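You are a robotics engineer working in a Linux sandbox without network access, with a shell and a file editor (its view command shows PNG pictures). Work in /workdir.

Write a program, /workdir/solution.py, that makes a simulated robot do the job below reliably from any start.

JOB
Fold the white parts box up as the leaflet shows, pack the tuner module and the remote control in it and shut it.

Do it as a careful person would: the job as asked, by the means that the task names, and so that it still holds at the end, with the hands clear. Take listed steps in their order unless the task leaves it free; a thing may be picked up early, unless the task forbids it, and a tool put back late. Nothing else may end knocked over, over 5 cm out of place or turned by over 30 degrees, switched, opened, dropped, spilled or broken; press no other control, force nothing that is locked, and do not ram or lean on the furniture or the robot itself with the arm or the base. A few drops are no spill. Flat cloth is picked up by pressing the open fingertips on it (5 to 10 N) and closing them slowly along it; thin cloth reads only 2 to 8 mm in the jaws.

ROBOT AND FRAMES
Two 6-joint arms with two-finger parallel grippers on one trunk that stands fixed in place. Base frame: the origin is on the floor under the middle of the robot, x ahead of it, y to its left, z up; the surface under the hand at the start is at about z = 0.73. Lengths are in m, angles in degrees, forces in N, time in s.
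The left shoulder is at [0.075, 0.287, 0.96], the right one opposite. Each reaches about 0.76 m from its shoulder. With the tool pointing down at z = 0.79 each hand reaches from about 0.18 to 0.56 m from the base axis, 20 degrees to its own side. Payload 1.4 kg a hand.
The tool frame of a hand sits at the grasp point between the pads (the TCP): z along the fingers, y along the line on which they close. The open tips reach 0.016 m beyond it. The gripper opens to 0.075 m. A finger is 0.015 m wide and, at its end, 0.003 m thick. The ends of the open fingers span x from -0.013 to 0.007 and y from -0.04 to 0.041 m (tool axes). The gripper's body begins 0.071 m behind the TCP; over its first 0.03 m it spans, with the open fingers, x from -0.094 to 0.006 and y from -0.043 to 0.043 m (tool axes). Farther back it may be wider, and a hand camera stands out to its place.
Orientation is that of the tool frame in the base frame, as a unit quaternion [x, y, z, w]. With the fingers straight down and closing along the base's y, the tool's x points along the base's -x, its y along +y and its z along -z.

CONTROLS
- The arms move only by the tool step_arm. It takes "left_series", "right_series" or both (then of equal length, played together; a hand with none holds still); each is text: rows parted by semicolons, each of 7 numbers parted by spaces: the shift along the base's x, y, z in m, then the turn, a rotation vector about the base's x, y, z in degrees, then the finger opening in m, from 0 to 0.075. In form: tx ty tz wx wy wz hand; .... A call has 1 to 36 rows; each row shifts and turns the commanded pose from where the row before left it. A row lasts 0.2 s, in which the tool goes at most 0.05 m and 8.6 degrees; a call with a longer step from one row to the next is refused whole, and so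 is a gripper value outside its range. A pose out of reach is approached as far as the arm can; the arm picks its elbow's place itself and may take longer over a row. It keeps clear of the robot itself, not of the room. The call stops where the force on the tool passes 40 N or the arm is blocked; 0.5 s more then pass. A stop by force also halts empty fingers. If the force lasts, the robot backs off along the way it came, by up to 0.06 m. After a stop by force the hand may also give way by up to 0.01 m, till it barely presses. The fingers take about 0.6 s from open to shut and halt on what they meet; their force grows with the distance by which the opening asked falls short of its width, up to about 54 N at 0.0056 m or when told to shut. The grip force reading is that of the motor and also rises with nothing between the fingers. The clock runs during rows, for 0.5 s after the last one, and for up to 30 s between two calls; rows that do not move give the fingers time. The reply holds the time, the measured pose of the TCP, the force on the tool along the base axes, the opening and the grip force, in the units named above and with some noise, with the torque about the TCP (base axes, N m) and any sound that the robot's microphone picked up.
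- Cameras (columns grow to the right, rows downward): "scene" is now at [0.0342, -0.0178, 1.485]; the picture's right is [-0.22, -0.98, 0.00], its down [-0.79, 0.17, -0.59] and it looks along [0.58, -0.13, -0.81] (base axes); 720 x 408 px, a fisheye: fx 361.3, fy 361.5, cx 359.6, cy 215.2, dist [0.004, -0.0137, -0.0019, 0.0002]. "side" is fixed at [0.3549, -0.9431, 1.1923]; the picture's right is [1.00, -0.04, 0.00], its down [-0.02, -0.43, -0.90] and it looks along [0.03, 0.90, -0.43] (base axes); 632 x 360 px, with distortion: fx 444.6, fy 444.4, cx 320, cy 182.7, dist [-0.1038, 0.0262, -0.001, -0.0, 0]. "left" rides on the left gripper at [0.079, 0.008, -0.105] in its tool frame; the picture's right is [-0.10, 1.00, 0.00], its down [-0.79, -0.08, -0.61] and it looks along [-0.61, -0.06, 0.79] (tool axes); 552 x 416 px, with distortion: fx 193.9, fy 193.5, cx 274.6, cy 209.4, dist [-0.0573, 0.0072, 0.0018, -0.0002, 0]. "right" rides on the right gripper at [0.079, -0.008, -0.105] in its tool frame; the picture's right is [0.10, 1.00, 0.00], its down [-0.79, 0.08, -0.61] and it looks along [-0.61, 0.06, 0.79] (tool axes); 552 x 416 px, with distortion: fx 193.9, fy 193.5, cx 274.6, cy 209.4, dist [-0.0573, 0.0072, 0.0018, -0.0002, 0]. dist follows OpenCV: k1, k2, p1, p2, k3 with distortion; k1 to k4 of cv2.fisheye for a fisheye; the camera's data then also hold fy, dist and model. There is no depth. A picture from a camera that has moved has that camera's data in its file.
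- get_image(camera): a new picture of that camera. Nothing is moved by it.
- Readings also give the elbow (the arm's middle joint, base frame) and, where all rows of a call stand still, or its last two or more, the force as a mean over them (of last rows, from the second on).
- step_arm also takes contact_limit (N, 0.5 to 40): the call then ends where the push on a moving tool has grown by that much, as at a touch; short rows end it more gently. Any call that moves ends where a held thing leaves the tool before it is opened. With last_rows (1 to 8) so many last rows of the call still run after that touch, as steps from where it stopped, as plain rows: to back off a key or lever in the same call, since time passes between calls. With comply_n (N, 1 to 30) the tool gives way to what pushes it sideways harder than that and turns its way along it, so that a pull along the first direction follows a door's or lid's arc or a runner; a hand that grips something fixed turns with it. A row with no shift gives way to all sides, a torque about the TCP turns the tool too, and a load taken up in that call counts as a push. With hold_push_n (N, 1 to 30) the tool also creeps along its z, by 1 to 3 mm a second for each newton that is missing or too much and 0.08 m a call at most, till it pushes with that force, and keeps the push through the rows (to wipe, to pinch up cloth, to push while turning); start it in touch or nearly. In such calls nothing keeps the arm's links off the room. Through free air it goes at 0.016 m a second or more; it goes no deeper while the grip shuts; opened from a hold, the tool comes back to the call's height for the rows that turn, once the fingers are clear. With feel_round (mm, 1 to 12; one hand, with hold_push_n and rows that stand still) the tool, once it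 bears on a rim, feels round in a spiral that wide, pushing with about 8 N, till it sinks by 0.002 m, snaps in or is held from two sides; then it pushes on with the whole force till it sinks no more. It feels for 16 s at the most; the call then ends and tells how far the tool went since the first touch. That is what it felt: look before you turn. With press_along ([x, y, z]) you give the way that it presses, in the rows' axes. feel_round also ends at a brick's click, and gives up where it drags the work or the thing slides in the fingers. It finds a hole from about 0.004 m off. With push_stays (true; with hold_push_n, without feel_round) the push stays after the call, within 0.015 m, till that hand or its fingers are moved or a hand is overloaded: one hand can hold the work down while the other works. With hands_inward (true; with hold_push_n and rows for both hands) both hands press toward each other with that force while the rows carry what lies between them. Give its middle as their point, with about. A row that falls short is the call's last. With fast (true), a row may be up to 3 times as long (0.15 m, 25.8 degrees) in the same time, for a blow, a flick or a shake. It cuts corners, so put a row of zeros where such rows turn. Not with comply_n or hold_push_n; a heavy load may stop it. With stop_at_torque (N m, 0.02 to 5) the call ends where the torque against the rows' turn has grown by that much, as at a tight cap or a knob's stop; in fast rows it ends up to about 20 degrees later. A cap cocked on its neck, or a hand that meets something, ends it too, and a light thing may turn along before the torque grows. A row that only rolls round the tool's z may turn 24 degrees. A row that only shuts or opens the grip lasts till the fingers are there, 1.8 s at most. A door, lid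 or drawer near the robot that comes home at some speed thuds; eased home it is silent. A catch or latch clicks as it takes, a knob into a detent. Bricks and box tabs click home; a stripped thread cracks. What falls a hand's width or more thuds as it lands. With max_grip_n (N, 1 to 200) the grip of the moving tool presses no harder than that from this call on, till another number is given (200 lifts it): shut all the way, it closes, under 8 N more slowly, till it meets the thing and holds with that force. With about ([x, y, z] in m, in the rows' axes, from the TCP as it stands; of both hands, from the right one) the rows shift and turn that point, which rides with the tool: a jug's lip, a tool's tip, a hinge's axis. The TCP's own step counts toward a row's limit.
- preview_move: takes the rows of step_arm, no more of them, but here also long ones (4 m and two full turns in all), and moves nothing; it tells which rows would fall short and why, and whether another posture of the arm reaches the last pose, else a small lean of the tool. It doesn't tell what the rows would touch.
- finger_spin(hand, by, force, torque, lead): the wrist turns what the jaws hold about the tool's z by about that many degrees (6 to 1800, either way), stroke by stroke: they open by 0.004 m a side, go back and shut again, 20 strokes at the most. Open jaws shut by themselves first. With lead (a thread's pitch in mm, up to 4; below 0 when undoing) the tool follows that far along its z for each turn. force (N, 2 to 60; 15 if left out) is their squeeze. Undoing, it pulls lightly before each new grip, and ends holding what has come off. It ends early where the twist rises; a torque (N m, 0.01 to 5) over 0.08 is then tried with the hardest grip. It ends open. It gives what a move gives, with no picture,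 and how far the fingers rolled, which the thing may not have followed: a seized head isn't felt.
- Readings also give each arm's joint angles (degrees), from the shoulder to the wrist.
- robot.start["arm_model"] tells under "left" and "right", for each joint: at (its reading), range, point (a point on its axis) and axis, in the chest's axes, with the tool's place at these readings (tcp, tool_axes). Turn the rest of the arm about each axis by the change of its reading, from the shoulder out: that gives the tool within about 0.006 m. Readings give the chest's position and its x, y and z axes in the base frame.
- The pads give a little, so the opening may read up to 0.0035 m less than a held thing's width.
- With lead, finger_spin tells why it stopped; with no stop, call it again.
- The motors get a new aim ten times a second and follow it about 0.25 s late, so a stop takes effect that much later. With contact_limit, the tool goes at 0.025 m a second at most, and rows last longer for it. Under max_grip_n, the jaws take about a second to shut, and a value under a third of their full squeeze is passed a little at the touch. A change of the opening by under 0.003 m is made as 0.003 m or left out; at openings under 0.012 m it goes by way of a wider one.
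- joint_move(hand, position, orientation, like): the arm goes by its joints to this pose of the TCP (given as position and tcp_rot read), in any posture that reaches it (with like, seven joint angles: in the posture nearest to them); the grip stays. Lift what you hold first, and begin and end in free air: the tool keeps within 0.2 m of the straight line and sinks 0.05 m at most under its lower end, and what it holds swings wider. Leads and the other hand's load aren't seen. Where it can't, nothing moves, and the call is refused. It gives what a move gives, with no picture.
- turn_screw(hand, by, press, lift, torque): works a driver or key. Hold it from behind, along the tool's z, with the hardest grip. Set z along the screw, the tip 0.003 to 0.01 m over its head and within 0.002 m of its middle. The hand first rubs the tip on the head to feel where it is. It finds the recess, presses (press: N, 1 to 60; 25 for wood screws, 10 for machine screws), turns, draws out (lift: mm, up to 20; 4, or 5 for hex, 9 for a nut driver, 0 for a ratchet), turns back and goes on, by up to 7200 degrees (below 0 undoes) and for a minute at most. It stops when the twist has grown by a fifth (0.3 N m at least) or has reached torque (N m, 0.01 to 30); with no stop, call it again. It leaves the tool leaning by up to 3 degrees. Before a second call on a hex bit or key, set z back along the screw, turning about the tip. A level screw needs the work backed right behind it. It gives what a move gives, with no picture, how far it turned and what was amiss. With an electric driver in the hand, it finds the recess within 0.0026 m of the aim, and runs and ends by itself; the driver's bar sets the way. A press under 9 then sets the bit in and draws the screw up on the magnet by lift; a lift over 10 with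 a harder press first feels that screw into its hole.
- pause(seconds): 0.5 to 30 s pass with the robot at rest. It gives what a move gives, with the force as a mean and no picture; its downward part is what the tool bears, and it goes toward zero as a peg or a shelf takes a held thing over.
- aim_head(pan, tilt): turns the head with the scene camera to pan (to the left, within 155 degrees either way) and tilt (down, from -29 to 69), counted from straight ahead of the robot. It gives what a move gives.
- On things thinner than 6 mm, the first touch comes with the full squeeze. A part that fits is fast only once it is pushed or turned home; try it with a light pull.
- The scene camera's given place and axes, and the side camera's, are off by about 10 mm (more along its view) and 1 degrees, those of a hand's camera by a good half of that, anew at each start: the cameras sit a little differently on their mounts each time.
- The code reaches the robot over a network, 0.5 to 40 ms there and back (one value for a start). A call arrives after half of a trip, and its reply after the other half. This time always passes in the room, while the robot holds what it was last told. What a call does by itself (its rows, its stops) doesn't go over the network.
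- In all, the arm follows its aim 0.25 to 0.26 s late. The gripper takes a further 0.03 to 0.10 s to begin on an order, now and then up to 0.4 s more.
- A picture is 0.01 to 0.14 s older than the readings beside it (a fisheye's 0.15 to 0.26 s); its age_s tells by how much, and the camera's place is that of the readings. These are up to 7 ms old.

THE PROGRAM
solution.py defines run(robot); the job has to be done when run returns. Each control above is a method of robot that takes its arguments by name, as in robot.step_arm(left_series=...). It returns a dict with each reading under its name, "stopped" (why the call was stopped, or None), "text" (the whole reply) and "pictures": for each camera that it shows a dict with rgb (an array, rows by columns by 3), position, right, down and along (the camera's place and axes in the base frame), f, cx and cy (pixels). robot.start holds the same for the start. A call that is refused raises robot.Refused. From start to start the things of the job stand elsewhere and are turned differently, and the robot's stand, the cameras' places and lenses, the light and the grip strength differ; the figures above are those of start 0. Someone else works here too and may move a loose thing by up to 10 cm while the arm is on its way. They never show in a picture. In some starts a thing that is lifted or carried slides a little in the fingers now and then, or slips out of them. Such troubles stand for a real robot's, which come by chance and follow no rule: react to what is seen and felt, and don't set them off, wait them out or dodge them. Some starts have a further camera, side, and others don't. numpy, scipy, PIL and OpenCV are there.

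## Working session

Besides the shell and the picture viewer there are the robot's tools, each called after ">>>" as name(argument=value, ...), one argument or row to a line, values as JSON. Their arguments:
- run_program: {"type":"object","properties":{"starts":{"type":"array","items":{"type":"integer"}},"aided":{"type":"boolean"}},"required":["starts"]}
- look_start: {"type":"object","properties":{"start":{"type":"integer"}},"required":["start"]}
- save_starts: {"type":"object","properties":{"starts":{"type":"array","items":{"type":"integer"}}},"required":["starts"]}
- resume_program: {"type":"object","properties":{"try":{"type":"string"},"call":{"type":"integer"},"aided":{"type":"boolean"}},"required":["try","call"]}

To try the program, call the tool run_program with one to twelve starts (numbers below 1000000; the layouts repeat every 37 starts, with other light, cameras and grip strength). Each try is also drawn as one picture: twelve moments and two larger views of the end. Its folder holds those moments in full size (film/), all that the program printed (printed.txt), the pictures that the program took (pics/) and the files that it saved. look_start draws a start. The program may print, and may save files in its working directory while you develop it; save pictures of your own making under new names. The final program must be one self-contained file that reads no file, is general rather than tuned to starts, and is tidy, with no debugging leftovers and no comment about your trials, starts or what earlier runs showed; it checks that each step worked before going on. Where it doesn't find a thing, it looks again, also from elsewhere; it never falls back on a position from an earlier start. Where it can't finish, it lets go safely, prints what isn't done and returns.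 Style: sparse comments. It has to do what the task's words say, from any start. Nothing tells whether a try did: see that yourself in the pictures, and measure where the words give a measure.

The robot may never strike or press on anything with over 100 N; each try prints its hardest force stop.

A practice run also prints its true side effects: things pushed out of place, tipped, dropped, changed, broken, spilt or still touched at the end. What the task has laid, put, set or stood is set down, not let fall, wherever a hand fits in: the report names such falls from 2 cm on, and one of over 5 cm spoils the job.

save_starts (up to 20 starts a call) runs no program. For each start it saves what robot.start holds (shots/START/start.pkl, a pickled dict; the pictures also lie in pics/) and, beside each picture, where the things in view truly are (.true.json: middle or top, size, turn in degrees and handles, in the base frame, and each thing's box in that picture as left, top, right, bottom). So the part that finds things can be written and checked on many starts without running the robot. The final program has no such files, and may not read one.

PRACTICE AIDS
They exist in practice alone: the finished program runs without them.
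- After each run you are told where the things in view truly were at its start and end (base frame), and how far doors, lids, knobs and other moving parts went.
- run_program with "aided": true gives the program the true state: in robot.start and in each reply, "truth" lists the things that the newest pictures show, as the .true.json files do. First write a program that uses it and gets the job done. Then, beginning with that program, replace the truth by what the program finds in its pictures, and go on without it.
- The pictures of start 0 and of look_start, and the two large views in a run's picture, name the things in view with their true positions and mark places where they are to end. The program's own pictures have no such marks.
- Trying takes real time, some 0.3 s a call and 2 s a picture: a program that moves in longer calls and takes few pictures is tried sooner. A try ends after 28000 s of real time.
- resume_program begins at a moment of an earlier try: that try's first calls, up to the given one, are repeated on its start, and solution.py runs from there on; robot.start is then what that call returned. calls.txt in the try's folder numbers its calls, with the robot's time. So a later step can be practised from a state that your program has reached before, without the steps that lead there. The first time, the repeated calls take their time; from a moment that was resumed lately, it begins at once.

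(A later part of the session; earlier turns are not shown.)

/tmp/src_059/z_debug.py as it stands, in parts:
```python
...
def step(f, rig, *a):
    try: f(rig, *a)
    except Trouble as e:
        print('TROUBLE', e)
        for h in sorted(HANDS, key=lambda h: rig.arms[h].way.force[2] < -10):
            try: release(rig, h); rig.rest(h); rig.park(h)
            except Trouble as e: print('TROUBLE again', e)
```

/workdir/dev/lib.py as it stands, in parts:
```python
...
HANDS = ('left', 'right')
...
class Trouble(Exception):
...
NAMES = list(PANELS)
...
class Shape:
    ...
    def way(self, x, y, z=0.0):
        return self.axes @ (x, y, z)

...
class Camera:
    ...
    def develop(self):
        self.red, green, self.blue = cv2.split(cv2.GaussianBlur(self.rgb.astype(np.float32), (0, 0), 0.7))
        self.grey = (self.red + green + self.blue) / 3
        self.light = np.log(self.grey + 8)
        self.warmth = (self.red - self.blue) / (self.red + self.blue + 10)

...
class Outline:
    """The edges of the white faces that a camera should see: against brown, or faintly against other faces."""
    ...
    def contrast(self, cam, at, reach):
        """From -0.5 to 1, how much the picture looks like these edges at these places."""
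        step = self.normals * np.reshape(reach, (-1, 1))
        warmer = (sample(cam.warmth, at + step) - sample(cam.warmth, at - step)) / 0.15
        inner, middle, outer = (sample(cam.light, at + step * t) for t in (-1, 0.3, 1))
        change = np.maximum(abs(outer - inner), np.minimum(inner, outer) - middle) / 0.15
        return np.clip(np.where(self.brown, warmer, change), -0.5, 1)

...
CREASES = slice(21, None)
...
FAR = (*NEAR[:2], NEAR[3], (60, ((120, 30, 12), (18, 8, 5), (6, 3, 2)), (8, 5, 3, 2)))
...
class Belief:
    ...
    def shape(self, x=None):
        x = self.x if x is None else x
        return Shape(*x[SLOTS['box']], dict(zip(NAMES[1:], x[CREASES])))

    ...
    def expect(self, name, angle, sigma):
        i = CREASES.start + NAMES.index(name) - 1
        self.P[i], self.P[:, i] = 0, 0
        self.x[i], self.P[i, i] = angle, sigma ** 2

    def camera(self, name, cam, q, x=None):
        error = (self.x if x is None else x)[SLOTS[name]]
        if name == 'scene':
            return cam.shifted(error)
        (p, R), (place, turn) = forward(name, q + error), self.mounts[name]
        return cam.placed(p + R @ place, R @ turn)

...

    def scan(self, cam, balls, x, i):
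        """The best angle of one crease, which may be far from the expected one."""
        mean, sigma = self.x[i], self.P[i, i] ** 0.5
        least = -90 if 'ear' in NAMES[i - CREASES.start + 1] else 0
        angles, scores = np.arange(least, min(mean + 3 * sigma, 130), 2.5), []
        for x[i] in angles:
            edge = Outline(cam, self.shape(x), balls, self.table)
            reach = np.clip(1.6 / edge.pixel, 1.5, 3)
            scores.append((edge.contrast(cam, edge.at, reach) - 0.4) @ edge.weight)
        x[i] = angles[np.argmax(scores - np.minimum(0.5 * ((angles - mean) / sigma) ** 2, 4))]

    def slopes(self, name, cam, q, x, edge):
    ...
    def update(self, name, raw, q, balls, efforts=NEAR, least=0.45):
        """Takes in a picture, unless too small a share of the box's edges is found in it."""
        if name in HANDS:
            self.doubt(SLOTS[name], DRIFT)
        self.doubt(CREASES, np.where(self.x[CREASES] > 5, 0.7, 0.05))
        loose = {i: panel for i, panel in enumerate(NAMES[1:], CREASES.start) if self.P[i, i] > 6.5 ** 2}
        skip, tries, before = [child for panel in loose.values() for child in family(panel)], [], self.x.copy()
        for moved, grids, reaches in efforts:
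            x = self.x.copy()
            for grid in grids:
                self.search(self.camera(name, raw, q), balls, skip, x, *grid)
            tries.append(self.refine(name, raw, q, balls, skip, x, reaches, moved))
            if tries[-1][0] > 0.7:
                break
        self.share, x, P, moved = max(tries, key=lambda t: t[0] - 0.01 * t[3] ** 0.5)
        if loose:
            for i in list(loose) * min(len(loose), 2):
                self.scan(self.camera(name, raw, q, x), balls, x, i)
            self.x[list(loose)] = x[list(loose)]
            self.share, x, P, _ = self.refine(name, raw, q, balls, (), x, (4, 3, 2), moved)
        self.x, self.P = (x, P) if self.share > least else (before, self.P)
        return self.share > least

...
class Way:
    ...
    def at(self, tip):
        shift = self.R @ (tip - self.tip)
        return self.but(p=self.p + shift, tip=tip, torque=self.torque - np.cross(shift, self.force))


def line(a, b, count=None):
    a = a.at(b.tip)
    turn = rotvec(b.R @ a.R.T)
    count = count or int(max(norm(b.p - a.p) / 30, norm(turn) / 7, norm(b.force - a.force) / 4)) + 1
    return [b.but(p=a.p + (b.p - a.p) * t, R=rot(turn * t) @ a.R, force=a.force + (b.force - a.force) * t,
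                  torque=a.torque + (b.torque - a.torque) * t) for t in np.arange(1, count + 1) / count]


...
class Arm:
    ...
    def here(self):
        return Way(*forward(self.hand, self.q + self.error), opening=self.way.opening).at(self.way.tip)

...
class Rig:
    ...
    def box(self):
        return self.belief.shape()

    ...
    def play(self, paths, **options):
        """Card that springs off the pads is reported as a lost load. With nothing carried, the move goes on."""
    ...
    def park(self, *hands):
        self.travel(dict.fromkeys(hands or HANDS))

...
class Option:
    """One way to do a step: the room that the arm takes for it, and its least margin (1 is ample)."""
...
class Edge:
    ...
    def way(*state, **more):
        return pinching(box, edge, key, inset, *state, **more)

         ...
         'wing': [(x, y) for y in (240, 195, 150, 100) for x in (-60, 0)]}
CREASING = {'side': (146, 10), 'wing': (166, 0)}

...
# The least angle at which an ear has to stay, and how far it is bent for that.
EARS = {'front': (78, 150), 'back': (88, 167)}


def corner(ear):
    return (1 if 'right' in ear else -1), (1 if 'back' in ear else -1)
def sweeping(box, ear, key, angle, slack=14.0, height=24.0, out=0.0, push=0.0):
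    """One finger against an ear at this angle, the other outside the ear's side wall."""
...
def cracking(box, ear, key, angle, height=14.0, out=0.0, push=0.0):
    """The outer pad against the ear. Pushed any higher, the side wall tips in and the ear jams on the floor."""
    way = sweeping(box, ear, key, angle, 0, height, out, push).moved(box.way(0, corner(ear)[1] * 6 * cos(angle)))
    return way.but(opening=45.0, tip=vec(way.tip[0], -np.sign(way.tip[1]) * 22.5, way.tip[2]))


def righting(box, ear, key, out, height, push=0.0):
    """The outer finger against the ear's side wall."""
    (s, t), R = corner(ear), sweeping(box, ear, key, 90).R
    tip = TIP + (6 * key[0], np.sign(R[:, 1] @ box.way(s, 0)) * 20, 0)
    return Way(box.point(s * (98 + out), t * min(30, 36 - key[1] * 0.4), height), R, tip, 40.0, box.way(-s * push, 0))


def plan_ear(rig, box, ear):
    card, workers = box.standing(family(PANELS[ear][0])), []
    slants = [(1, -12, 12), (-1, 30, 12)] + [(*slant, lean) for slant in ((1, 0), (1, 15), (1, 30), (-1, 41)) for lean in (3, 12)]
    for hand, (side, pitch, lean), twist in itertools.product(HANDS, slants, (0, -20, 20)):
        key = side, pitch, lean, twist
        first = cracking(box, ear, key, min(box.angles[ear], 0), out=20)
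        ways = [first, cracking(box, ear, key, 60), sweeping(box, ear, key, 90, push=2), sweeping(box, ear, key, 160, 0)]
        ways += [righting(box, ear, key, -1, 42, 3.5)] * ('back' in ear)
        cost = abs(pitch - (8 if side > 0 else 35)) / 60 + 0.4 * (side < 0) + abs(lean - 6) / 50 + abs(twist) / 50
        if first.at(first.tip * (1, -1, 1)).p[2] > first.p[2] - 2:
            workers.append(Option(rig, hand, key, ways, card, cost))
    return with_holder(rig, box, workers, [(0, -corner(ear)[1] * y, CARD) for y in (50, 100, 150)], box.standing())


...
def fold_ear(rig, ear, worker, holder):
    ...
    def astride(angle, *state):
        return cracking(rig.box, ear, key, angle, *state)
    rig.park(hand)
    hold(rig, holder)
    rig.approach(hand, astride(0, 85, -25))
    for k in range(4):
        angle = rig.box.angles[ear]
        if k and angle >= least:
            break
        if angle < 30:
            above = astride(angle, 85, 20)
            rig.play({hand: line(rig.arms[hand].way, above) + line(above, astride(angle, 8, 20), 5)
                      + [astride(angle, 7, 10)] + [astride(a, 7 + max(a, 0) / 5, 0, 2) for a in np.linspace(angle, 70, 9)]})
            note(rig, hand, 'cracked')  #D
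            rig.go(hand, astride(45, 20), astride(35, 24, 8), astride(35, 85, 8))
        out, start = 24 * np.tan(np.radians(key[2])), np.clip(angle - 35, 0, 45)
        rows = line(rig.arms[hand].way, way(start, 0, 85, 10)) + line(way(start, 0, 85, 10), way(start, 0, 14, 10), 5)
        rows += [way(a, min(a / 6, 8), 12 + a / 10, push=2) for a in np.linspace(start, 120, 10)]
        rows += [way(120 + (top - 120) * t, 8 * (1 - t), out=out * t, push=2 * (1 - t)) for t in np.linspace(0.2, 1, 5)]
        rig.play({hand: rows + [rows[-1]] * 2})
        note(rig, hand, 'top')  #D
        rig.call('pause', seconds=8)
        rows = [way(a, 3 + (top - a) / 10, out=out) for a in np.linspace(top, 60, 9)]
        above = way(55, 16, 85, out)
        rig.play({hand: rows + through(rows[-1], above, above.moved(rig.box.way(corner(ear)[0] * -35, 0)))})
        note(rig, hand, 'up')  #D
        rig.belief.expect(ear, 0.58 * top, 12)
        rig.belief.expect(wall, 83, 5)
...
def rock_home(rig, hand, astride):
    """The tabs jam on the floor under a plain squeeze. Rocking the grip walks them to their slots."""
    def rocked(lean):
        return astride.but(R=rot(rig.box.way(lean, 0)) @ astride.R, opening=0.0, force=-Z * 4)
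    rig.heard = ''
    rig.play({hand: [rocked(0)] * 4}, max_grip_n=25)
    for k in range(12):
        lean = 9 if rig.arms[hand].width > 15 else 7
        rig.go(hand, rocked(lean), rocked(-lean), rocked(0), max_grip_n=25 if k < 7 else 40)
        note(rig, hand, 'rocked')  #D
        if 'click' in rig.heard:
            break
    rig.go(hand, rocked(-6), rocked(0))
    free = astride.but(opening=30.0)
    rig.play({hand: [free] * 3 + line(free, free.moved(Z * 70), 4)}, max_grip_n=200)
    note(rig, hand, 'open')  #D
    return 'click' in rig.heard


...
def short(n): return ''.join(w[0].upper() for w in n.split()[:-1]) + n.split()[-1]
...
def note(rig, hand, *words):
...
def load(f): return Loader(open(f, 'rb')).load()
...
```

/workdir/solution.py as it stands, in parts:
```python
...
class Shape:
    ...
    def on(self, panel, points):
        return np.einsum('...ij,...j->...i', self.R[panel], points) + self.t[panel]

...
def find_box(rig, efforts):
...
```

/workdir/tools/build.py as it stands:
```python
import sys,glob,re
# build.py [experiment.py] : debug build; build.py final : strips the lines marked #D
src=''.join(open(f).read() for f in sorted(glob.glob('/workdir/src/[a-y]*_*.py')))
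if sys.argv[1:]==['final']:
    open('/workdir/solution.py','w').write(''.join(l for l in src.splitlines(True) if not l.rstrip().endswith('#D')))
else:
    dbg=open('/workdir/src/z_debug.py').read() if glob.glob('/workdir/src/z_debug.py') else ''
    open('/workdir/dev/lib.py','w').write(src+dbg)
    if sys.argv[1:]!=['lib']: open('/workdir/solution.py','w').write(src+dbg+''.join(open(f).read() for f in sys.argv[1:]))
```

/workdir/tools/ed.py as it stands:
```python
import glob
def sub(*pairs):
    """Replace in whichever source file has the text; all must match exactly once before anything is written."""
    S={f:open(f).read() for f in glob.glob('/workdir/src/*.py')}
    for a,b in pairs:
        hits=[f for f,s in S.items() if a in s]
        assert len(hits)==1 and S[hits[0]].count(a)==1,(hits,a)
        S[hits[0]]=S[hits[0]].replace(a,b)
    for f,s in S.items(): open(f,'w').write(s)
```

```bash
cd /workdir && PYTHONPATH=tools python - <<'E'
from ed import sub
sub(("""    slants = [(1, -12, 12), (-1, 30, 12)] + [(*slant, lean) for slant in ((1, 0), (1, 15), (1, 30), (-1, 41)) for lean in (3, 12)]
    for hand, (side, pitch, lean), twist in itertools.product(HANDS, slants, (0, -20, 20)):
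        key = side, pitch, lean, twist
        first = cracking(box, ear, key, min(box.angles[ear], 0), out=20)
        ways = [first, cracking(box, ear, key, 60), sweeping(box, ear, key, 90, push=2), sweeping(box, ear, key, 160, 0)]
        ways += [righting(box, ear, key, -1, 42, 3.5)] * ('back' in ear)
        cost = abs(pitch - (8 if side > 0 else 35)) / 60 + 0.4 * (side < 0) + abs(lean - 6) / 50 + abs(twist) / 50
        if first.at(first.tip * (1, -1, 1)).p[2] > first.p[2] - 2:
            workers.append(Option(rig, hand, key, ways, card, cost))
""", """    for hand, key in itertools.product(HANDS, EAR_GRIPS):
        side, pitch, lean, twist = key
        ways = [cracking(box, ear, key, min(box.angles[ear], 0), out=20), cracking(box, ear, key, 60),
                sweeping(box, ear, key, 90, push=2), sweeping(box, ear, key, 160, 0)]
        ways += [righting(box, ear, key, -1, 42, 3.5)] * ('back' in ear)
        cost = abs(pitch - (8 if side > 0 else 35)) / 60 + 0.4 * (side < 0) + abs(lean - 6) / 50 + abs(twist) / 50
        workers.append(Option(rig, hand, key, ways, card, cost))
"""),
("""EARS = {'front': (78, 150), 'back': (88, 167)}
""", """EARS = {'front': (78, 150), 'back': (88, 167)}
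EAR_GRIPS = [(-1, 30, 12, 0), (-1, 41, 3, 0), (-1, 41, 12, 0), (1, 30, 3, 0), (1, 30, 12, 0), (1, -12, 12, 0),
             *itertools.product([1], (0, 15), (3, 12), (0, -20, 20))]
"""),
("""            rig.play({hand: line(rig.arms[hand].way, above) + line(above, astride(angle, 8, 20), 5)
                      + [astride(angle, 7, 10)] + [astride(a, 7 + max(a, 0) / 5, 0, 2) for a in np.linspace(angle, 70, 9)]})
""", """            rows = line(rig.arms[hand].way, above) + line(above, astride(angle, 8, 20), 5) + [astride(angle, 7, 10)]
            push(rows + [astride(a, 7 + max(a, 0) / 5, 0, 2) for a in np.linspace(angle, 70, 9)])
"""),
("""        rows += [way(a, min(a / 6, 8), 12 + a / 10, push=2) for a in np.linspace(start, 120, 10)]
        rows += [way(120 + (top - 120) * t, 8 * (1 - t), out=out * t, push=2 * (1 - t)) for t in np.linspace(0.2, 1, 5)]
""", """        push(rows + [way(a, min(a / 6, 8), 12 + a / 10, push=2) for a in np.linspace(start, 110, 9)])
        note(rig, hand, 'swept')  #D
        rows = [way(110 + (top - 110) * t, 8 * min(1.2 - 1.2 * t, 1), out=out * t, push=2 * (1 - t)) for t in np.linspace(1 / 6, 1, 6)]
"""),
("""        return cracking(rig.box, ear, key, angle, *state)
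    rig.park(hand)
""", """        return cracking(rig.box, ear, key, angle, *state)

    def push(rows):
        rig.play({hand: rows})
        if norm(rig.arms[hand].here().p - rows[-1].p) > 22:
            raise Trouble(f'the {ear} jammed')
    rig.park(hand)
"""),
("""    rig.play({hand: [rocked(0)] * 4}, max_grip_n=25)
    for k in range(12):
""", """    rig.play({hand: [rocked(0)] * 4}, max_grip_n=25)
    for k in range(12 if rig.arms[hand].width > 5 else 0):
"""),
("CREASING = {'side': (146, 10)", "CREASING = {'side': (145, 10)"),
("""    def scan(self, cam, balls, x, i):
        \"\"\"The best angle of one crease, which may be far from the expected one.\"\"\"
        mean, sigma = self.x[i], self.P[i, i] ** 0.5
        least = -90 if 'ear' in NAMES[i - CREASES.start + 1] else 0
        angles, scores = np.arange(least, min(mean + 3 * sigma, 130), 2.5), []
        for x[i] in angles:
            edge = Outline(cam, self.shape(x), balls, self.table)
            reach = np.clip(1.6 / edge.pixel, 1.5, 3)
            scores.append((edge.contrast(cam, edge.at, reach) - 0.4) @ edge.weight)
        x[i] = angles[np.argmax(scores - np.minimum(0.5 * ((angles - mean) / sigma) ** 2, 4))]
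""", """    def scan(self, cam, balls, x, loose):
        \"\"\"The best angles of some creases, which may be far from the expected ones, and how well they fit.\"\"\"
        for i in list(loose) * min(len(loose), 2):
            mean, sigma = self.x[i], self.P[i, i] ** 0.5
            angles, scores = np.arange(-90 * ('ear' in loose[i]), min(mean + 3 * sigma, 130), 2.5), []
            for x[i] in angles:
                edge = Outline(cam, self.shape(x), balls, self.table)
                reach = np.clip(1.6 / edge.pixel, 1.5, 3)
                scores.append((edge.contrast(cam, edge.at, reach) - 0.4) @ edge.weight)
            k = np.argmax(scores - np.minimum(0.5 * ((angles - mean) / sigma) ** 2, 4))
            x[i] = angles[k]
        return scores[k], x
"""),
("""            for i in list(loose) * min(len(loose), 2):
                self.scan(self.camera(name, raw, q, x), balls, x, i)
            self.x[list(loose)] = x[list(loose)]
""", """            starts = [x, np.where(np.isin(range(len(x)), list(loose)), 0, x)]
            starts = starts[:1 + (sum(self.P[i, i] > 20 ** 2 for i in loose) > 1)]
            x = max((self.scan(self.camera(name, raw, q, x), balls, x, loose) for x in starts), key=lambda f: f[0])[1]
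            self.x[list(loose)] = x[list(loose)]
"""))
E
python tools/build.py lib; cat > /tmp/v.py <<'E'
import sys, glob, re; sys.path.insert(0,'/workdir/dev')
from lib import *
import time
for call in (292, 331):
    d = load(glob.glob('/workdir/runs/064_start47/p_%03d_*.pkl' % call)[0]); cam=d['cam']; cam.develop(); b=d['belief']
    t=time.time()
    print(call, b.update('scene', cam, None, d['balls'], FAR, least=0.5), b.share, {short(n): '%.0f/%.0f' % (v, d['angles'].get(n,0)) for n,v in b.shape().angles.items() if abs(v-d['angles'].get(n,0))>4}, time.time()-t)
    for ear in ('right front ear','right back ear','left front ear','left back ear'): b.expect(ear, b.shape().angles[ear], 25)
    print('  ears', b.update('scene', cam, None, d['balls'], FAR, least=0.5), b.share, {short(n): '%.0f/%.0f' % (v, d['angles'].get(n,0)) for n,v in b.shape().angles.items() if abs(v-d['angles'].get(n,0))>4}, time.time()-t)
E
python /tmp/v.py
```

```text
292 True 0.7485151575938058 {'Rside': '92/83', 'RFear': '97/1', 'RBear': '91/4', 'LFear': '88/71'} 2.9058837890625
  ears True 0.7623554626066057 {'top': '9/14', 'Rside': '92/83', 'RFear': '108/1', 'RBear': '90/4'} 10.993951082229614
331 True 0.7708634206171416 {'Rside': '89/83', 'RFear': '97/1', 'RBear': '92/4', 'LFear': '88/71'} 2.7249433994293213
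  ears True 0.8350977242557055 {'Rside': '88/83', 'RFear': '98/1', 'RBear': '92/4', 'LBear': '102/97'} 10.4642014503479
```

```bash
cd /workdir && PYTHONPATH=tools python - <<'E'
from ed import sub
sub(("""    for name in step.usual:
        rig.belief.expect(name, rig.box.angles[name], 25)
    *view, balls = find_box(rig, FAR)
    for name in step.usual:
        rig.belief.expect(name, rig.box.angles[name], 7)
""", """    # Ears are left to the hands' cameras, as the head's sees them edge on.
    for name in step.usual:
        rig.belief.expect(name, rig.box.angles[name], 5 if 'ear' in name else 25)
    *view, balls = find_box(rig, FAR)
    for name in step.usual:
        rig.belief.expect(name, rig.box.angles[name], 12 if 'ear' in name else 7)
"""))
E
python tools/build.py lib && export OMP_NUM_THREADS=1 && timeout 550 python /tmp/p.py | cut -c1-150 && python tools/build.py exp/full.py && python -m py_compile solution.py
```

```text
37 e250 465 -6 153 right | 0.9 1.0 | [398 -5 179] 1.1 1.0 1.0 1.0 1.0 1.0 1.2 1.0 | 1.0 1.0 1.2 1.0 1.1 | 0.3 0.1 | 0.6 (0.6 t20 h76) 0.9 (0.9 t20 h22
41 e245 430 8 353 left | 1.2 1.0 | [398 5 361] 1.1 1.0 1.0 1.0 1.0 1.0 1.2 1.0 | 1.0 1.0 1.2 1.0 1.1 | 0.3 0.1 | 0.6 (0.6 t20 h227) 0.9 (0.9 t20 h76) 
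47 e205 459 46 146 right | 0.6 1.0 | [383 20 179] 1.0 1.0 1.0 1.0 1.0 1.0 1.2 1.0 | 0.7 0.9 1.0 1.0 1.2 | 0.4 0.1 | 0.6 (0.6 t5 h76) 0.9 (0.6 t35 h227
49 e200 338 159 215 left | 1.2 1.0 | [398 145 172] 0.5 1.0 1.0 1.0 1.0 1.0 1.2 0.7 | 1.1 1.0 0.7 1.0 0.5 | [353 95 158] 0.6 [413 20 179] 0.2 | 0.6 (0.
50 e335 493 67 163 right | [428 -5 163] 0.5 1.0 | [398 -5 179] 1.1 1.0 1.0 1.0 1.0 1.0 1.2 1.0 | [443 -5 179] 0.5 1.0 1.1 1.0 1.2 | 0.3 0.1 | 0.6 (0.6
55 e350 504 61 193 right | [443 70 193] 0.7 1.0 | [428 45 179] 0.7 1.0 1.0 1.0 1.0 1.0 1.2 1.0 | [458 70 179] 0.5 1.0 0.5 1.0 1.1 | [413 -5 179] 0.3 0
60 e190 322 -4 342 right | 1.2 1.0 | [398 5 361] 1.0 1.0 1.0 1.0 1.0 1.0 1.2 1.0 | 1.2 1.0 1.0 1.0 1.1 | 0.3 0.1 | 0.6 (-3.6 t20 h76) F(0.4 (180, -10,
63 e255 423 31 170 right | 1.1 1.0 | [398 -5 179] 1.1 1.0 1.0 1.0 1.0 1.0 1.2 1.0 | 1.0 1.0 1.2 1.0 1.1 | 0.3 0.1 | 0.6 (0.6 t20 h76) 0.9 (-3.7 t20 h7
64 e190 376 -76 3 right | 1.2 1.0 | 0.5 0.9 1.0 1.0 1.0 1.0 1.2 0.8 | 1.2 1.0 0.5 0.9 1.2 | [398 -20 1] 0.4 0.1 | 0.6 (0.5 t20 h227) 0.9 (0.9 t20 h76)
68 e205 365 188 356 right | 1.2 1.0 | [413 105 361] 0.7 1.0 1.0 1.0 1.0 1.0 1.1 1.0 | [398 5 361] 1.2 1.0 1.0 1.0 1.1 | 0.3 0.1 | [398 30 361] 0.6 (0.
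71 e185 304 12 334 right | 1.2 1.0 | [398 5 361] 1.0 1.0 1.0 1.0 1.0 1.0 1.2 1.0 | 1.2 1.0 1.0 1.0 1.1 | 0.3 0.1 | 0.6 (-5.2 t20 h76) F(0.4 (180, -10,
73 e195 324 27 26 right | 1.2 1.0 | [398 5 1] 1.0 1.0 1.0 1.0 1.0 1.0 1.2 0.9 | 1.2 1.0 1.0 1.0 1.1 | 0.3 0.1 | 0.6 (0.6 t20 h227) 0.9 (0.9 t20 h76) 1
```

>>> run_program(
  starts=[75,76,77,79,80,81,82,83,84,85,88,89],
  aided=true,
)

```text
start 75: the program ran to its end; ended at 1151 s after 547 calls; force stops 0; side effects: none; picture: runs/065_start75/film.png
truly, at the start (base frame, m): white parts box middle [0.414, 0.189, 0.731], turned 145.0 degrees; tuner module middle [0.464, 0.487, 0.738], turned 27.0 degrees; white parts box inside top [0.413, 0.188, 0.733], turned 145.0 degrees; remote control middle [0.381, -0.241, 0.738], turned -119.0 degrees; spacer ring middle [0.388, -0.435, 0.745], turned -90.0 degrees; red magnet ring middle [0.383, -0.5, 0.745], turned -105.0 degrees; green magnet ring middle [0.288, -0.436, 0.745], turned -78.0 degrees; blue magnet ring middle [0.288, -0.502, 0.745], turned -78.0 degrees; magnet carrier middle [0.528, -0.45, 0.751], turned -90.0 degrees; ring board middle [0.338, -0.535, 0.737], turned -90.0 degrees; green magnet ring middle [0.383, -0.568, 0.745], turned -105.0 degrees; spacer ring middle [0.293, -0.569, 0.745], turned -90.0 degrees; yoke clamp middle [0.528, -0.53, 0.734], turned -90.0 degrees; blue magnet ring middle [0.383, -0.634, 0.745], turned -105.0 degrees; deflection yoke middle [0.523, -0.62, 0.753], turned -55.0 degrees; red magnet ring middle [0.288, -0.636, 0.745], turned -78.0 degrees
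truly, at the end (base frame, m): white parts box middle [0.408, 0.003, 0.731], turned -179.0 degrees; tuner module middle [0.395, 0.02, 0.741], turned -90.0 degrees; white parts box inside top [0.408, 0.001, 0.733], turned -179.0 degrees; remote control middle [0.405, -0.032, 0.741], turned -88.0 degrees; green magnet ring middle [0.288, -0.436, 0.745], turned -78.0 degrees; spacer ring middle [0.388, -0.435, 0.745], turned -90.0 degrees; blue magnet ring middle [0.288, -0.502, 0.745], turned -78.0 degrees; red magnet ring middle [0.383, -0.5, 0.745], turned -105.0 degrees; ring board middle [0.338, -0.535, 0.737], turned -90.0 degrees; spacer ring middle [0.293, -0.569, 0.745], turned -90.0 degrees; green magnet ring middle [0.383, -0.568, 0.745], turned -105.0 degrees; magnet carrier middle [0.528, -0.45, 0.751], turned -90.0 degrees; white parts box wall top middle [0.407, 0.071, 0.79], turned to 81.3 degrees (shut 90.0, open 0.0); white parts box right front ear middle [0.34, 0.07, 0.761], turned to 89.6 degrees (shut 90.0, open 0.0); white parts box right back ear middle [0.342, -0.067, 0.761], turned to 89.5 degrees (shut 90.0, open 0.0); white parts box front wall middle [0.407, 0.074, 0.761], turned to 89.6 degrees (shut 90.0, open 0.0)
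truly, parts that move: white parts box right side turns from 90 (shut) to 0 (open) degrees: -0 at the start, -0 to 145.9 on the way, 89.6 at the end; white parts box right front ear turns from 90 (shut) to 0 (open) degrees: -0 at the start, -21.6 to 145.3 on the way, 89.6 at the end; white parts box right back ear turns from 90 (shut) to 0 (open) degrees: 0 at the start, -21.8 to 162.1 on the way, 89.5 at the end; white parts box front wall turns from 90 (shut) to 0 (open) degrees: -0 at the start, -0.2 to 90 on the way, 89.6 at the end; white parts box wall top turns from 90 (shut) to 0 (open) degrees: -0 at the start, -0 to 96.8 on the way, 81.3 at the end; white parts box right lid wing turns from 90 (shut) to 0 (open) degrees: 0 at the start, 0 to 172 on the way, 102.9 at the end; white parts box inner wall turns from 90 (shut) to 0 (open) degrees: -0 at the start, -0 to 109.8 on the way, 98 at the end; white parts box left side turns from 90 (shut) to 0 (open) degrees: -0 at the start, -0 to 143 on the way, 89.6 at the end

start 76: the program ran to its end; ended at 288 s after 160 calls; force stops 2, the hardest at 40 N; side effects: none; picture: runs/065_start76/film.png
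truly, at the start (base frame, m): white parts box middle [0.371, 0.095, 0.731], turned 134.0 degrees; tuner module middle [0.49, 0.369, 0.738], turned 153.0 degrees; white parts box inside top [0.37, 0.093, 0.733], turned 134.0 degrees; remote control middle [0.379, -0.312, 0.738], turned 47.0 degrees; red magnet ring middle [0.383, -0.5, 0.745], turned -105.0 degrees; spacer ring middle [0.388, -0.435, 0.745], turned -90.0 degrees; blue magnet ring middle [0.288, -0.502, 0.745], turned -78.0 degrees; white parts box right front ear middle [0.354, 0.253, 0.731], turned to -0.0 degrees (shut 90.0, open 0.0); green magnet ring middle [0.288, -0.436, 0.745], turned -78.0 degrees; ring board middle [0.338, -0.535, 0.737], turned -90.0 degrees; green magnet ring middle [0.383, -0.568, 0.745], turned -105.0 degrees; spacer ring middle [0.293, -0.569, 0.745], turned -90.0 degrees; white parts box right side middle [0.284, 0.185, 0.731], turned to 0.0 degrees (shut 90.0, open 0.0); white parts box front wall middle [0.444, 0.165, 0.731], turned to -0.0 degrees (shut 90.0, open 0.0); blue magnet ring middle [0.383, -0.634, 0.745], turned -105.0 degrees; white parts box wall top middle [0.467, 0.187, 0.731], turned to -0.0 degrees (shut 90.0, open 0.0)
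truly, at the end (base frame, m): white parts box middle [0.37, 0.09, 0.732], turned 178.0 degrees; tuner module middle [0.49, 0.369, 0.738], turned 153.0 degrees; white parts box inside top [0.37, 0.089, 0.733], turned 178.0 degrees; remote control middle [0.379, -0.312, 0.738], turned 47.0 degrees; green magnet ring middle [0.288, -0.436, 0.745], turned -78.0 degrees; spacer ring middle [0.388, -0.435, 0.745], turned -90.0 degrees; white parts box right front ear middle [0.272, 0.192, 0.76], turned to -3.8 degrees (shut 90.0, open 0.0); white parts box inner wall middle [0.376, 0.255, 0.733], turned to 1.3 degrees (shut 90.0, open 0.0); white parts box wall top middle [0.375, 0.224, 0.732], turned to 1.1 degrees (shut 90.0, open 0.0); blue magnet ring middle [0.288, -0.502, 0.745], turned -78.0 degrees; white parts box lid flap middle [0.359, -0.197, 0.732], turned to 0.0 degrees (shut 90.0, open 0.0); red magnet ring middle [0.383, -0.5, 0.745], turned -105.0 degrees; white parts box front wall middle [0.373, 0.191, 0.732], turned to -0.0 degrees (shut 90.0, open 0.0); ring board middle [0.338, -0.535, 0.737], turned -90.0 degrees; white parts box left front ear middle [0.452, 0.18, 0.76], turned to 35.3 degrees (shut 90.0, open 0.0); spacer ring middle [0.293, -0.569, 0.745], turned -90.0 degrees
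truly, parts that move: white parts box right front ear turns from 90 (shut) to 0 (open) degrees: -0 at the start, -16.2 to 0.2 on the way, -3.8 at the end; white parts box right side turns from 90 (shut) to 0 (open) degrees: 0 at the start, 0 to 143.7 on the way, 84.3 at the end; white parts box front wall turns from 90 (shut) to 0 (open) degrees: -0 at the start, -0 to 0.2 on the way, -0 at the end; white parts box wall top turns from 90 (shut) to 0 (open) degrees: -0 at the start, -0 to 1.2 on the way, 1.1 at the end; white parts box right back ear turns from 90 (shut) to 0 (open) degrees: 0 at the start, -16.4 to 0.1 on the way, -4.1 at the end; white parts box left lid wing turns from 90 (shut) to 0 (open) degrees: 0 at the start, 0 to 0.2 on the way, 0.2 at the end; white parts box left side turns from 90 (shut) to 0 (open) degrees: -0 at the start, -0 to 155.8 on the way, 90.4 at the end; white parts box left front ear turns from 90 (shut) to 0 (open) degrees: -0 at the start, -60.1 to 70.3 on the way, 35.3 at the end

start 77: the program ran to its end; ended at 841 s after 415 calls; force stops 0; side effects: none; picture: runs/065_start77/film.png
truly, at the start (base frame, m): white parts box middle [0.401, 0.124, 0.731], turned 177.0 degrees; tuner module middle [0.42, 0.398, 0.738], turned 146.0 degrees; white parts box inside top [0.401, 0.122, 0.733], turned 177.0 degrees; remote control middle [0.313, -0.347, 0.738], turned 104.0 degrees; spacer ring middle [0.388, -0.485, 0.745], turned -90.0 degrees; green magnet ring middle [0.288, -0.486, 0.745], turned -78.0 degrees; red magnet ring middle [0.383, -0.55, 0.745], turned -105.0 degrees; blue magnet ring middle [0.288, -0.552, 0.745], turned -78.0 degrees; ring board middle [0.338, -0.585, 0.737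], turned -90.0 degrees; green magnet ring middle [0.383, -0.618, 0.745], turned -105.0 degrees; magnet carrier middle [0.528, -0.5, 0.751], turned -90.0 degrees; spacer ring middle [0.293, -0.619, 0.745], turned -90.0 degrees; yoke clamp middle [0.528, -0.58, 0.734], turned -90.0 degrees; blue magnet ring middle [0.383, -0.684, 0.745], turned -105.0 degrees; red magnet ring middle [0.288, -0.686, 0.745], turned -78.0 degrees; deflection yoke middle [0.523, -0.67, 0.753], turned -55.0 degrees
truly, at the end (base frame, m): white parts box middle [0.382, 0.044, 0.731], turned 180.0 degrees; tuner module middle [0.42, 0.398, 0.738], turned 146.0 degrees; white parts box inside top [0.382, 0.042, 0.733], turned 180.0 degrees; remote control middle [0.313, -0.347, 0.738], turned 104.0 degrees; green magnet ring middle [0.288, -0.486, 0.745], turned -78.0 degrees; white parts box lid flap middle [0.382, -0.243, 0.732], turned to 0.0 degrees (shut 90.0, open 0.0); spacer ring middle [0.388, -0.485, 0.745], turned -90.0 degrees; white parts box wall top middle [0.382, 0.152, 0.781], turned to 33.8 degrees (shut 90.0, open 0.0); white parts box inner wall middle [0.382, 0.125, 0.795], turned to 71.5 degrees (shut 90.0, open 0.0); white parts box right lid wing middle [0.268, -0.155, 0.732], turned to 0.1 degrees (shut 90.0, open 0.0); white parts box right front ear middle [0.313, 0.114, 0.763], turned to 86.9 degrees (shut 90.0, open 0.0); blue magnet ring middle [0.288, -0.552, 0.745], turned -78.0 degrees; white parts box front wall middle [0.382, 0.134, 0.755], turned to 52.0 degrees (shut 90.0, open 0.0); white parts box lid middle [0.382, -0.152, 0.732], turned to -0.2 degrees (shut 90.0, open 0.0); red magnet ring middle [0.383, -0.55, 0.745], turned -105.0 degrees; ring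 board middle [0.338, -0.585, 0.737], turned -90.0 degrees
truly, parts that move: white parts box right front ear turns from 90 (shut) to 0 (open) degrees: -0 at the start, -17.4 to 146.6 on the way, 86.9 at the end; white parts box inner wall turns from 90 (shut) to 0 (open) degrees: -0 at the start, -0 to 119.5 on the way, 71.5 at the end; white parts box wall top turns from 90 (shut) to 0 (open) degrees: -0 at the start, -0.2 to 63.1 on the way, 33.8 at the end; white parts box front wall turns from 90 (shut) to 0 (open) degrees: -0 at the start, -0.1 to 90.4 on the way, 52 at the end; white parts box lid flap turns from 90 (shut) to 0 (open) degrees: -0 at the start, -0 to 0.1 on the way, 0 at the end; white parts box right side turns from 90 (shut) to 0 (open) degrees: -0 at the start, -0 to 144.2 on the way, 85.5 at the end; white parts box right lid wing turns from 90 (shut) to 0 (open) degrees: 0 at the start, 0 to 0.1 on the way, 0.1 at the end; white parts box left front ear turns from 90 (shut) to 0 (open) degrees: -0 at the start, -12.3 to 144.1 on the way, 85.4 at the end

start 79: the program ran to its end; ended at 807 s after 402 calls; force stops 0; side effects: none; picture: runs/065_start79/film.png
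truly, at the start (base frame, m): white parts box middle [0.44, 0.106, 0.731], turned 165.0 degrees; tuner module middle [0.508, 0.433, 0.738], turned 137.0 degrees; white parts box inside top [0.44, 0.104, 0.733], turned 165.0 degrees; remote control middle [0.445, -0.348, 0.738], turned 84.0 degrees; green magnet ring middle [0.338, -0.486, 0.745], turned -78.0 degrees; blue magnet ring middle [0.338, -0.552, 0.745], turned -78.0 degrees; spacer ring middle [0.438, -0.485, 0.745], turned -90.0 degrees; red magnet ring middle [0.433, -0.55, 0.745], turned -105.0 degrees; spacer ring middle [0.343, -0.619, 0.745], turned -90.0 degrees; ring board middle [0.388, -0.585, 0.737], turned -90.0 degrees; green magnet ring middle [0.433, -0.618, 0.745], turned -105.0 degrees; red magnet ring middle [0.338, -0.686, 0.745], turned -78.0 degrees; white parts box right front ear middle [0.344, 0.233, 0.731], turned to -0.0 degrees (shut 90.0, open 0.0); white parts box lid flap middle [0.366, -0.172, 0.731], turned to -0.0 degrees (shut 90.0, open 0.0); blue magnet ring middle [0.433, -0.684, 0.745], turned -105.0 degrees; magnet carrier middle [0.578, -0.5, 0.751], turned -90.0 degrees
truly, at the end (base frame, m): white parts box middle [0.391, 0.029, 0.732], turned 179.0 degrees; tuner module middle [0.508, 0.433, 0.738], turned 137.0 degrees; white parts box inside top [0.391, 0.028, 0.733], turned 179.0 degrees; remote control middle [0.445, -0.348, 0.738], turned 84.0 degrees; white parts box lid flap middle [0.383, -0.258, 0.732], turned to 0.0 degrees (shut 90.0, open 0.0); green magnet ring middle [0.338, -0.486, 0.745], turned -78.0 degrees; white parts box right lid wing middle [0.272, -0.167, 0.732], turned to 0.1 degrees (shut 90.0, open 0.0); white parts box wall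 top middle [0.394, 0.137, 0.78], turned to 34.1 degrees (shut 90.0, open 0.0); spacer ring middle [0.438, -0.485, 0.745], turned -90.0 degrees; white parts box lid middle [0.386, -0.167, 0.732], turned to -0.0 degrees (shut 90.0, open 0.0); white parts box inner wall middle [0.393, 0.112, 0.795], turned to 70.4 degrees (shut 90.0, open 0.0); blue magnet ring middle [0.338, -0.552, 0.745], turned -78.0 degrees; white parts box right front ear middle [0.323, 0.101, 0.762], turned to 85.8 degrees (shut 90.0, open 0.0); white parts box front wall middle [0.393, 0.119, 0.754], turned to 51.3 degrees (shut 90.0, open 0.0); red magnet ring middle [0.433, -0.55, 0.745], turned -105.0 degrees; white parts box left lid wing middle [0.499, -0.173, 0.732], turned to 0.2 degrees (shut 90.0, open 0.0)
truly, parts that move: white parts box right front ear turns from 90 (shut) to 0 (open) degrees: -0 at the start, -20.7 to 144.8 on the way, 85.8 at the end; white parts box lid flap turns from 90 (shut) to 0 (open) degrees: -0 at the start, -0 to -0 on the way, 0 at the end; white parts box right side turns from 90 (shut) to 0 (open) degrees: -0 at the start, -0 to 145.6 on the way, 86.2 at the end; white parts box inner wall turns from 90 (shut) to 0 (open) degrees: -0 at the start, -0 to 121 on the way, 70.4 at the end; white parts box wall top turns from 90 (shut) to 0 (open) degrees: -0 at the start, -0.1 to 60.2 on the way, 34.1 at the end; white parts box front wall turns from 90 (shut) to 0 (open) degrees: -0 at the start, -0.2 to 90.5 on the way, 51.3 at the end; white parts box right lid wing turns from 90 (shut) to 0 (open) degrees: 0 at the start, 0 to 0.1 on the way, 0.1 at the end; white parts box lid turns from 90 (shut) to 0 (open) degrees: -0 at the start, -0.3 to 0.1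 on the way, -0 at the end

start 80: the program ran to its end; ended at 1074 s after 564 calls; force stops 0; side effects: none; picture: runs/065_start80/film.png
truly, at the start (base frame, m): white parts box middle [0.509, 0.204, 0.731], turned 153.0 degrees; tuner module middle [0.332, 0.457, 0.738], turned 175.0 degrees; white parts box inside top [0.508, 0.202, 0.733], turned 153.0 degrees; remote control middle [0.436, -0.21, 0.738], turned -101.0 degrees; spacer ring middle [0.438, -0.485, 0.745], turned -90.0 degrees; green magnet ring middle [0.338, -0.486, 0.745], turned -78.0 degrees; red magnet ring middle [0.433, -0.55, 0.745], turned -105.0 degrees; blue magnet ring middle [0.338, -0.552, 0.745], turned -78.0 degrees; ring board middle [0.388, -0.585, 0.737], turned -90.0 degrees; magnet carrier middle [0.578, -0.5, 0.751], turned -90.0 degrees; green magnet ring middle [0.433, -0.618, 0.745], turned -105.0 degrees; spacer ring middle [0.343, -0.619, 0.745], turned -90.0 degrees; white parts box right side middle [0.397, 0.261, 0.731], turned to -0.0 degrees (shut 90.0, open 0.0); white parts box right front ear middle [0.442, 0.348, 0.731], turned to -0.0 degrees (shut 90.0, open 0.0); yoke clamp middle [0.578, -0.58, 0.734], turned -90.0 degrees; white parts box right back ear middle [0.353, 0.174, 0.731], turned to 0.0 degrees (shut 90.0, open 0.0)
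truly, at the end (base frame, m): white parts box middle [0.388, 0.053, 0.731], turned -173.0 degrees; tuner module middle [0.383, 0.073, 0.741], turned 97.0 degrees; white parts box inside top [0.388, 0.052, 0.733], turned -173.0 degrees; remote control middle [0.385, 0.019, 0.741], turned -83.0 degrees; green magnet ring middle [0.338, -0.486, 0.745], turned -78.0 degrees; spacer ring middle [0.438, -0.485, 0.745], turned -90.0 degrees; white parts box wall top middle [0.38, 0.121, 0.79], turned to 79.9 degrees (shut 90.0, open 0.0); blue magnet ring middle [0.338, -0.552, 0.745], turned -78.0 degrees; white parts box right front ear middle [0.313, 0.113, 0.761], turned to 89.6 degrees (shut 90.0, open 0.0); white parts box front wall middle [0.379, 0.125, 0.761], turned to 89.6 degrees (shut 90.0, open 0.0); white parts box inner wall middle [0.38, 0.118, 0.762], turned to 99.3 degrees (shut 90.0, open 0.0); white parts box lid flap middle [0.381, 0.113, 0.761], turned to 86.8 degrees (shut 90.0, open 0.0); red magnet ring middle [0.433, -0.55, 0.745], turned -105.0 degrees; white parts box left front ear middle [0.446, 0.13, 0.761], turned to 89.6 degrees (shut 90.0, open 0.0); ring board middle [0.388, -0.585, 0.737], turned -90.0 degrees; spacer ring middle [0.343, -0.619, 0.745], turned -90.0 degrees
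truly, parts that move: white parts box right side turns from 90 (shut) to 0 (open) degrees: -0 at the start, -0 to 146.8 on the way, 89.7 at the end; white parts box right front ear turns from 90 (shut) to 0 (open) degrees: -0 at the start, -27.9 to 144.4 on the way, 89.6 at the end; white parts box right back ear turns from 90 (shut) to 0 (open) degrees: 0 at the start, -27.9 to 161.8 on the way, 94.8 at the end; white parts box right lid wing turns from 90 (shut) to 0 (open) degrees: 0 at the start, 0 to 171 on the way, 101.5 at the end; white parts box front wall turns from 90 (shut) to 0 (open) degrees: -0 at the start, -0.2 to 89.9 on the way, 89.6 at the end; white parts box wall top turns from 90 (shut) to 0 (open) degrees: -0 at the start, -0 to 96.5 on the way, 79.9 at the end; white parts box left side turns from 90 (shut) to 0 (open) degrees: 0 at the start, 0 to 143.5 on the way, 89.7 at the end; white parts box back wall turns from 90 (shut) to 0 (open) degrees: -0 at the start, -0.9 to 90.6 on the way, 88.5 at the end

start 81: the program ran to its end; ended at 1066 s after 550 calls; force stops 0; side effects: none; picture: runs/065_start81/film.png
truly, at the start (base frame, m): white parts box middle [0.389, 0.016, 0.731], turned 176.0 degrees; tuner module middle [0.52, 0.301, 0.738], turned 4.0 degrees; white parts box inside top [0.389, 0.014, 0.733], turned 176.0 degrees; remote control middle [0.381, -0.438, 0.738], turned 114.0 degrees; white parts box inner wall middle [0.401, 0.181, 0.731], turned to -0.0 degrees (shut 90.0, open 0.0); white parts box wall top middle [0.398, 0.149, 0.731], turned to -0.0 degrees (shut 90.0, open 0.0); white parts box front wall middle [0.396, 0.116, 0.731], turned to -0.0 degrees (shut 90.0, open 0.0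); white parts box right front ear middle [0.271, 0.122, 0.731], turned to -0.0 degrees (shut 90.0, open 0.0); white parts box right lid wing middle [0.261, -0.175, 0.731], turned to 0.0 degrees (shut 90.0, open 0.0); white parts box lid middle [0.375, -0.18, 0.731], turned to -0.0 degrees (shut 90.0, open 0.0); white parts box right back ear middle [0.257, -0.072, 0.731], turned to 0.0 degrees (shut 90.0, open 0.0); white parts box back wall middle [0.381, -0.085, 0.731], turned to -0.0 degrees (shut 90.0, open 0.0); white parts box right side middle [0.263, 0.025, 0.731], turned to -0.0 degrees (shut 90.0, open 0.0); white parts box left front ear middle [0.521, 0.104, 0.731], turned to -0.0 degrees (shut 90.0, open 0.0); white parts box lid flap middle [0.368, -0.27, 0.731], turned to -0.0 degrees (shut 90.0, open 0.0); white parts box left lid wing middle [0.488, -0.191, 0.731], turned to 0.0 degrees (shut 90.0, open 0.0)
truly, at the end (base frame, m): white parts box middle [0.4, -0.001, 0.731], turned 177.0 degrees; tuner module middle [0.39, 0.019, 0.741], turned 87.0 degrees; white parts box inside top [0.4, -0.003, 0.733], turned 177.0 degrees; remote control middle [0.399, -0.036, 0.741], turned 87.0 degrees; green magnet ring middle [0.288, -0.586, 0.745], turned -78.0 degrees; spacer ring middle [0.388, -0.585, 0.745], turned -90.0 degrees; white parts box right front ear middle [0.337, 0.071, 0.761], turned to 89.6 degrees (shut 90.0, open 0.0); white parts box wall top middle [0.404, 0.067, 0.79], turned to 80.6 degrees (shut 90.0, open 0.0); white parts box right back ear middle [0.329, -0.063, 0.761], turned to 95.1 degrees (shut 90.0, open 0.0); white parts box back wall middle [0.396, -0.073, 0.761], turned to 88.5 degrees (shut 90.0, open 0.0); white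 parts box front wall middle [0.404, 0.071, 0.761], turned to 89.6 degrees (shut 90.0, open 0.0); white parts box inner wall middle [0.404, 0.064, 0.762], turned to 98.6 degrees (shut 90.0, open 0.0); white parts box lid flap middle [0.403, 0.059, 0.761], turned to 86.8 degrees (shut 90.0, open 0.0); white parts box left back ear middle [0.464, -0.07, 0.761], turned to 95.0 degrees (shut 90.0, open 0.0); blue magnet ring middle [0.288, -0.652, 0.745], turned -78.0 degrees; white parts box left front ear middle [0.471, 0.064, 0.761], turned to 89.6 degrees (shut 90.0, open 0.0)
truly, parts that move: white parts box inner wall turns from 90 (shut) to 0 (open) degrees: -0 at the start, -1.5 to 108.8 on the way, 98.6 at the end; white parts box wall top turns from 90 (shut) to 0 (open) degrees: -0 at the start, -0.1 to 96.4 on the way, 80.6 at the end; white parts box front wall turns from 90 (shut) to 0 (open) degrees: -0 at the start, -0.2 to 89.9 on the way, 89.6 at the end; white parts box right front ear turns from 90 (shut) to 0 (open) degrees: -0 at the start, -17.4 to 144.5 on the way, 89.6 at the end; white parts box right lid wing turns from 90 (shut) to 0 (open) degrees: 0 at the start, 0 to 170 on the way, 100.3 at the end; white parts box lid turns from 90 (shut) to 0 (open) degrees: -0 at the start, -0.1 to 93.2 on the way, 93.2 at the end; white parts box right back ear turns from 90 (shut) to 0 (open) degrees: 0 at the start, -17.7 to 163.1 on the way, 95.1 at the end; white parts box back wall turns from 90 (shut) to 0 (open) degrees: -0 at the start, -0.6 to 90.6 on the way, 88.5 at the end

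start 82: the program ran to its end; ended at 874 s after 441 calls; force stops 1, the hardest at 40 N; side effects: none; picture: runs/065_start82/film.png
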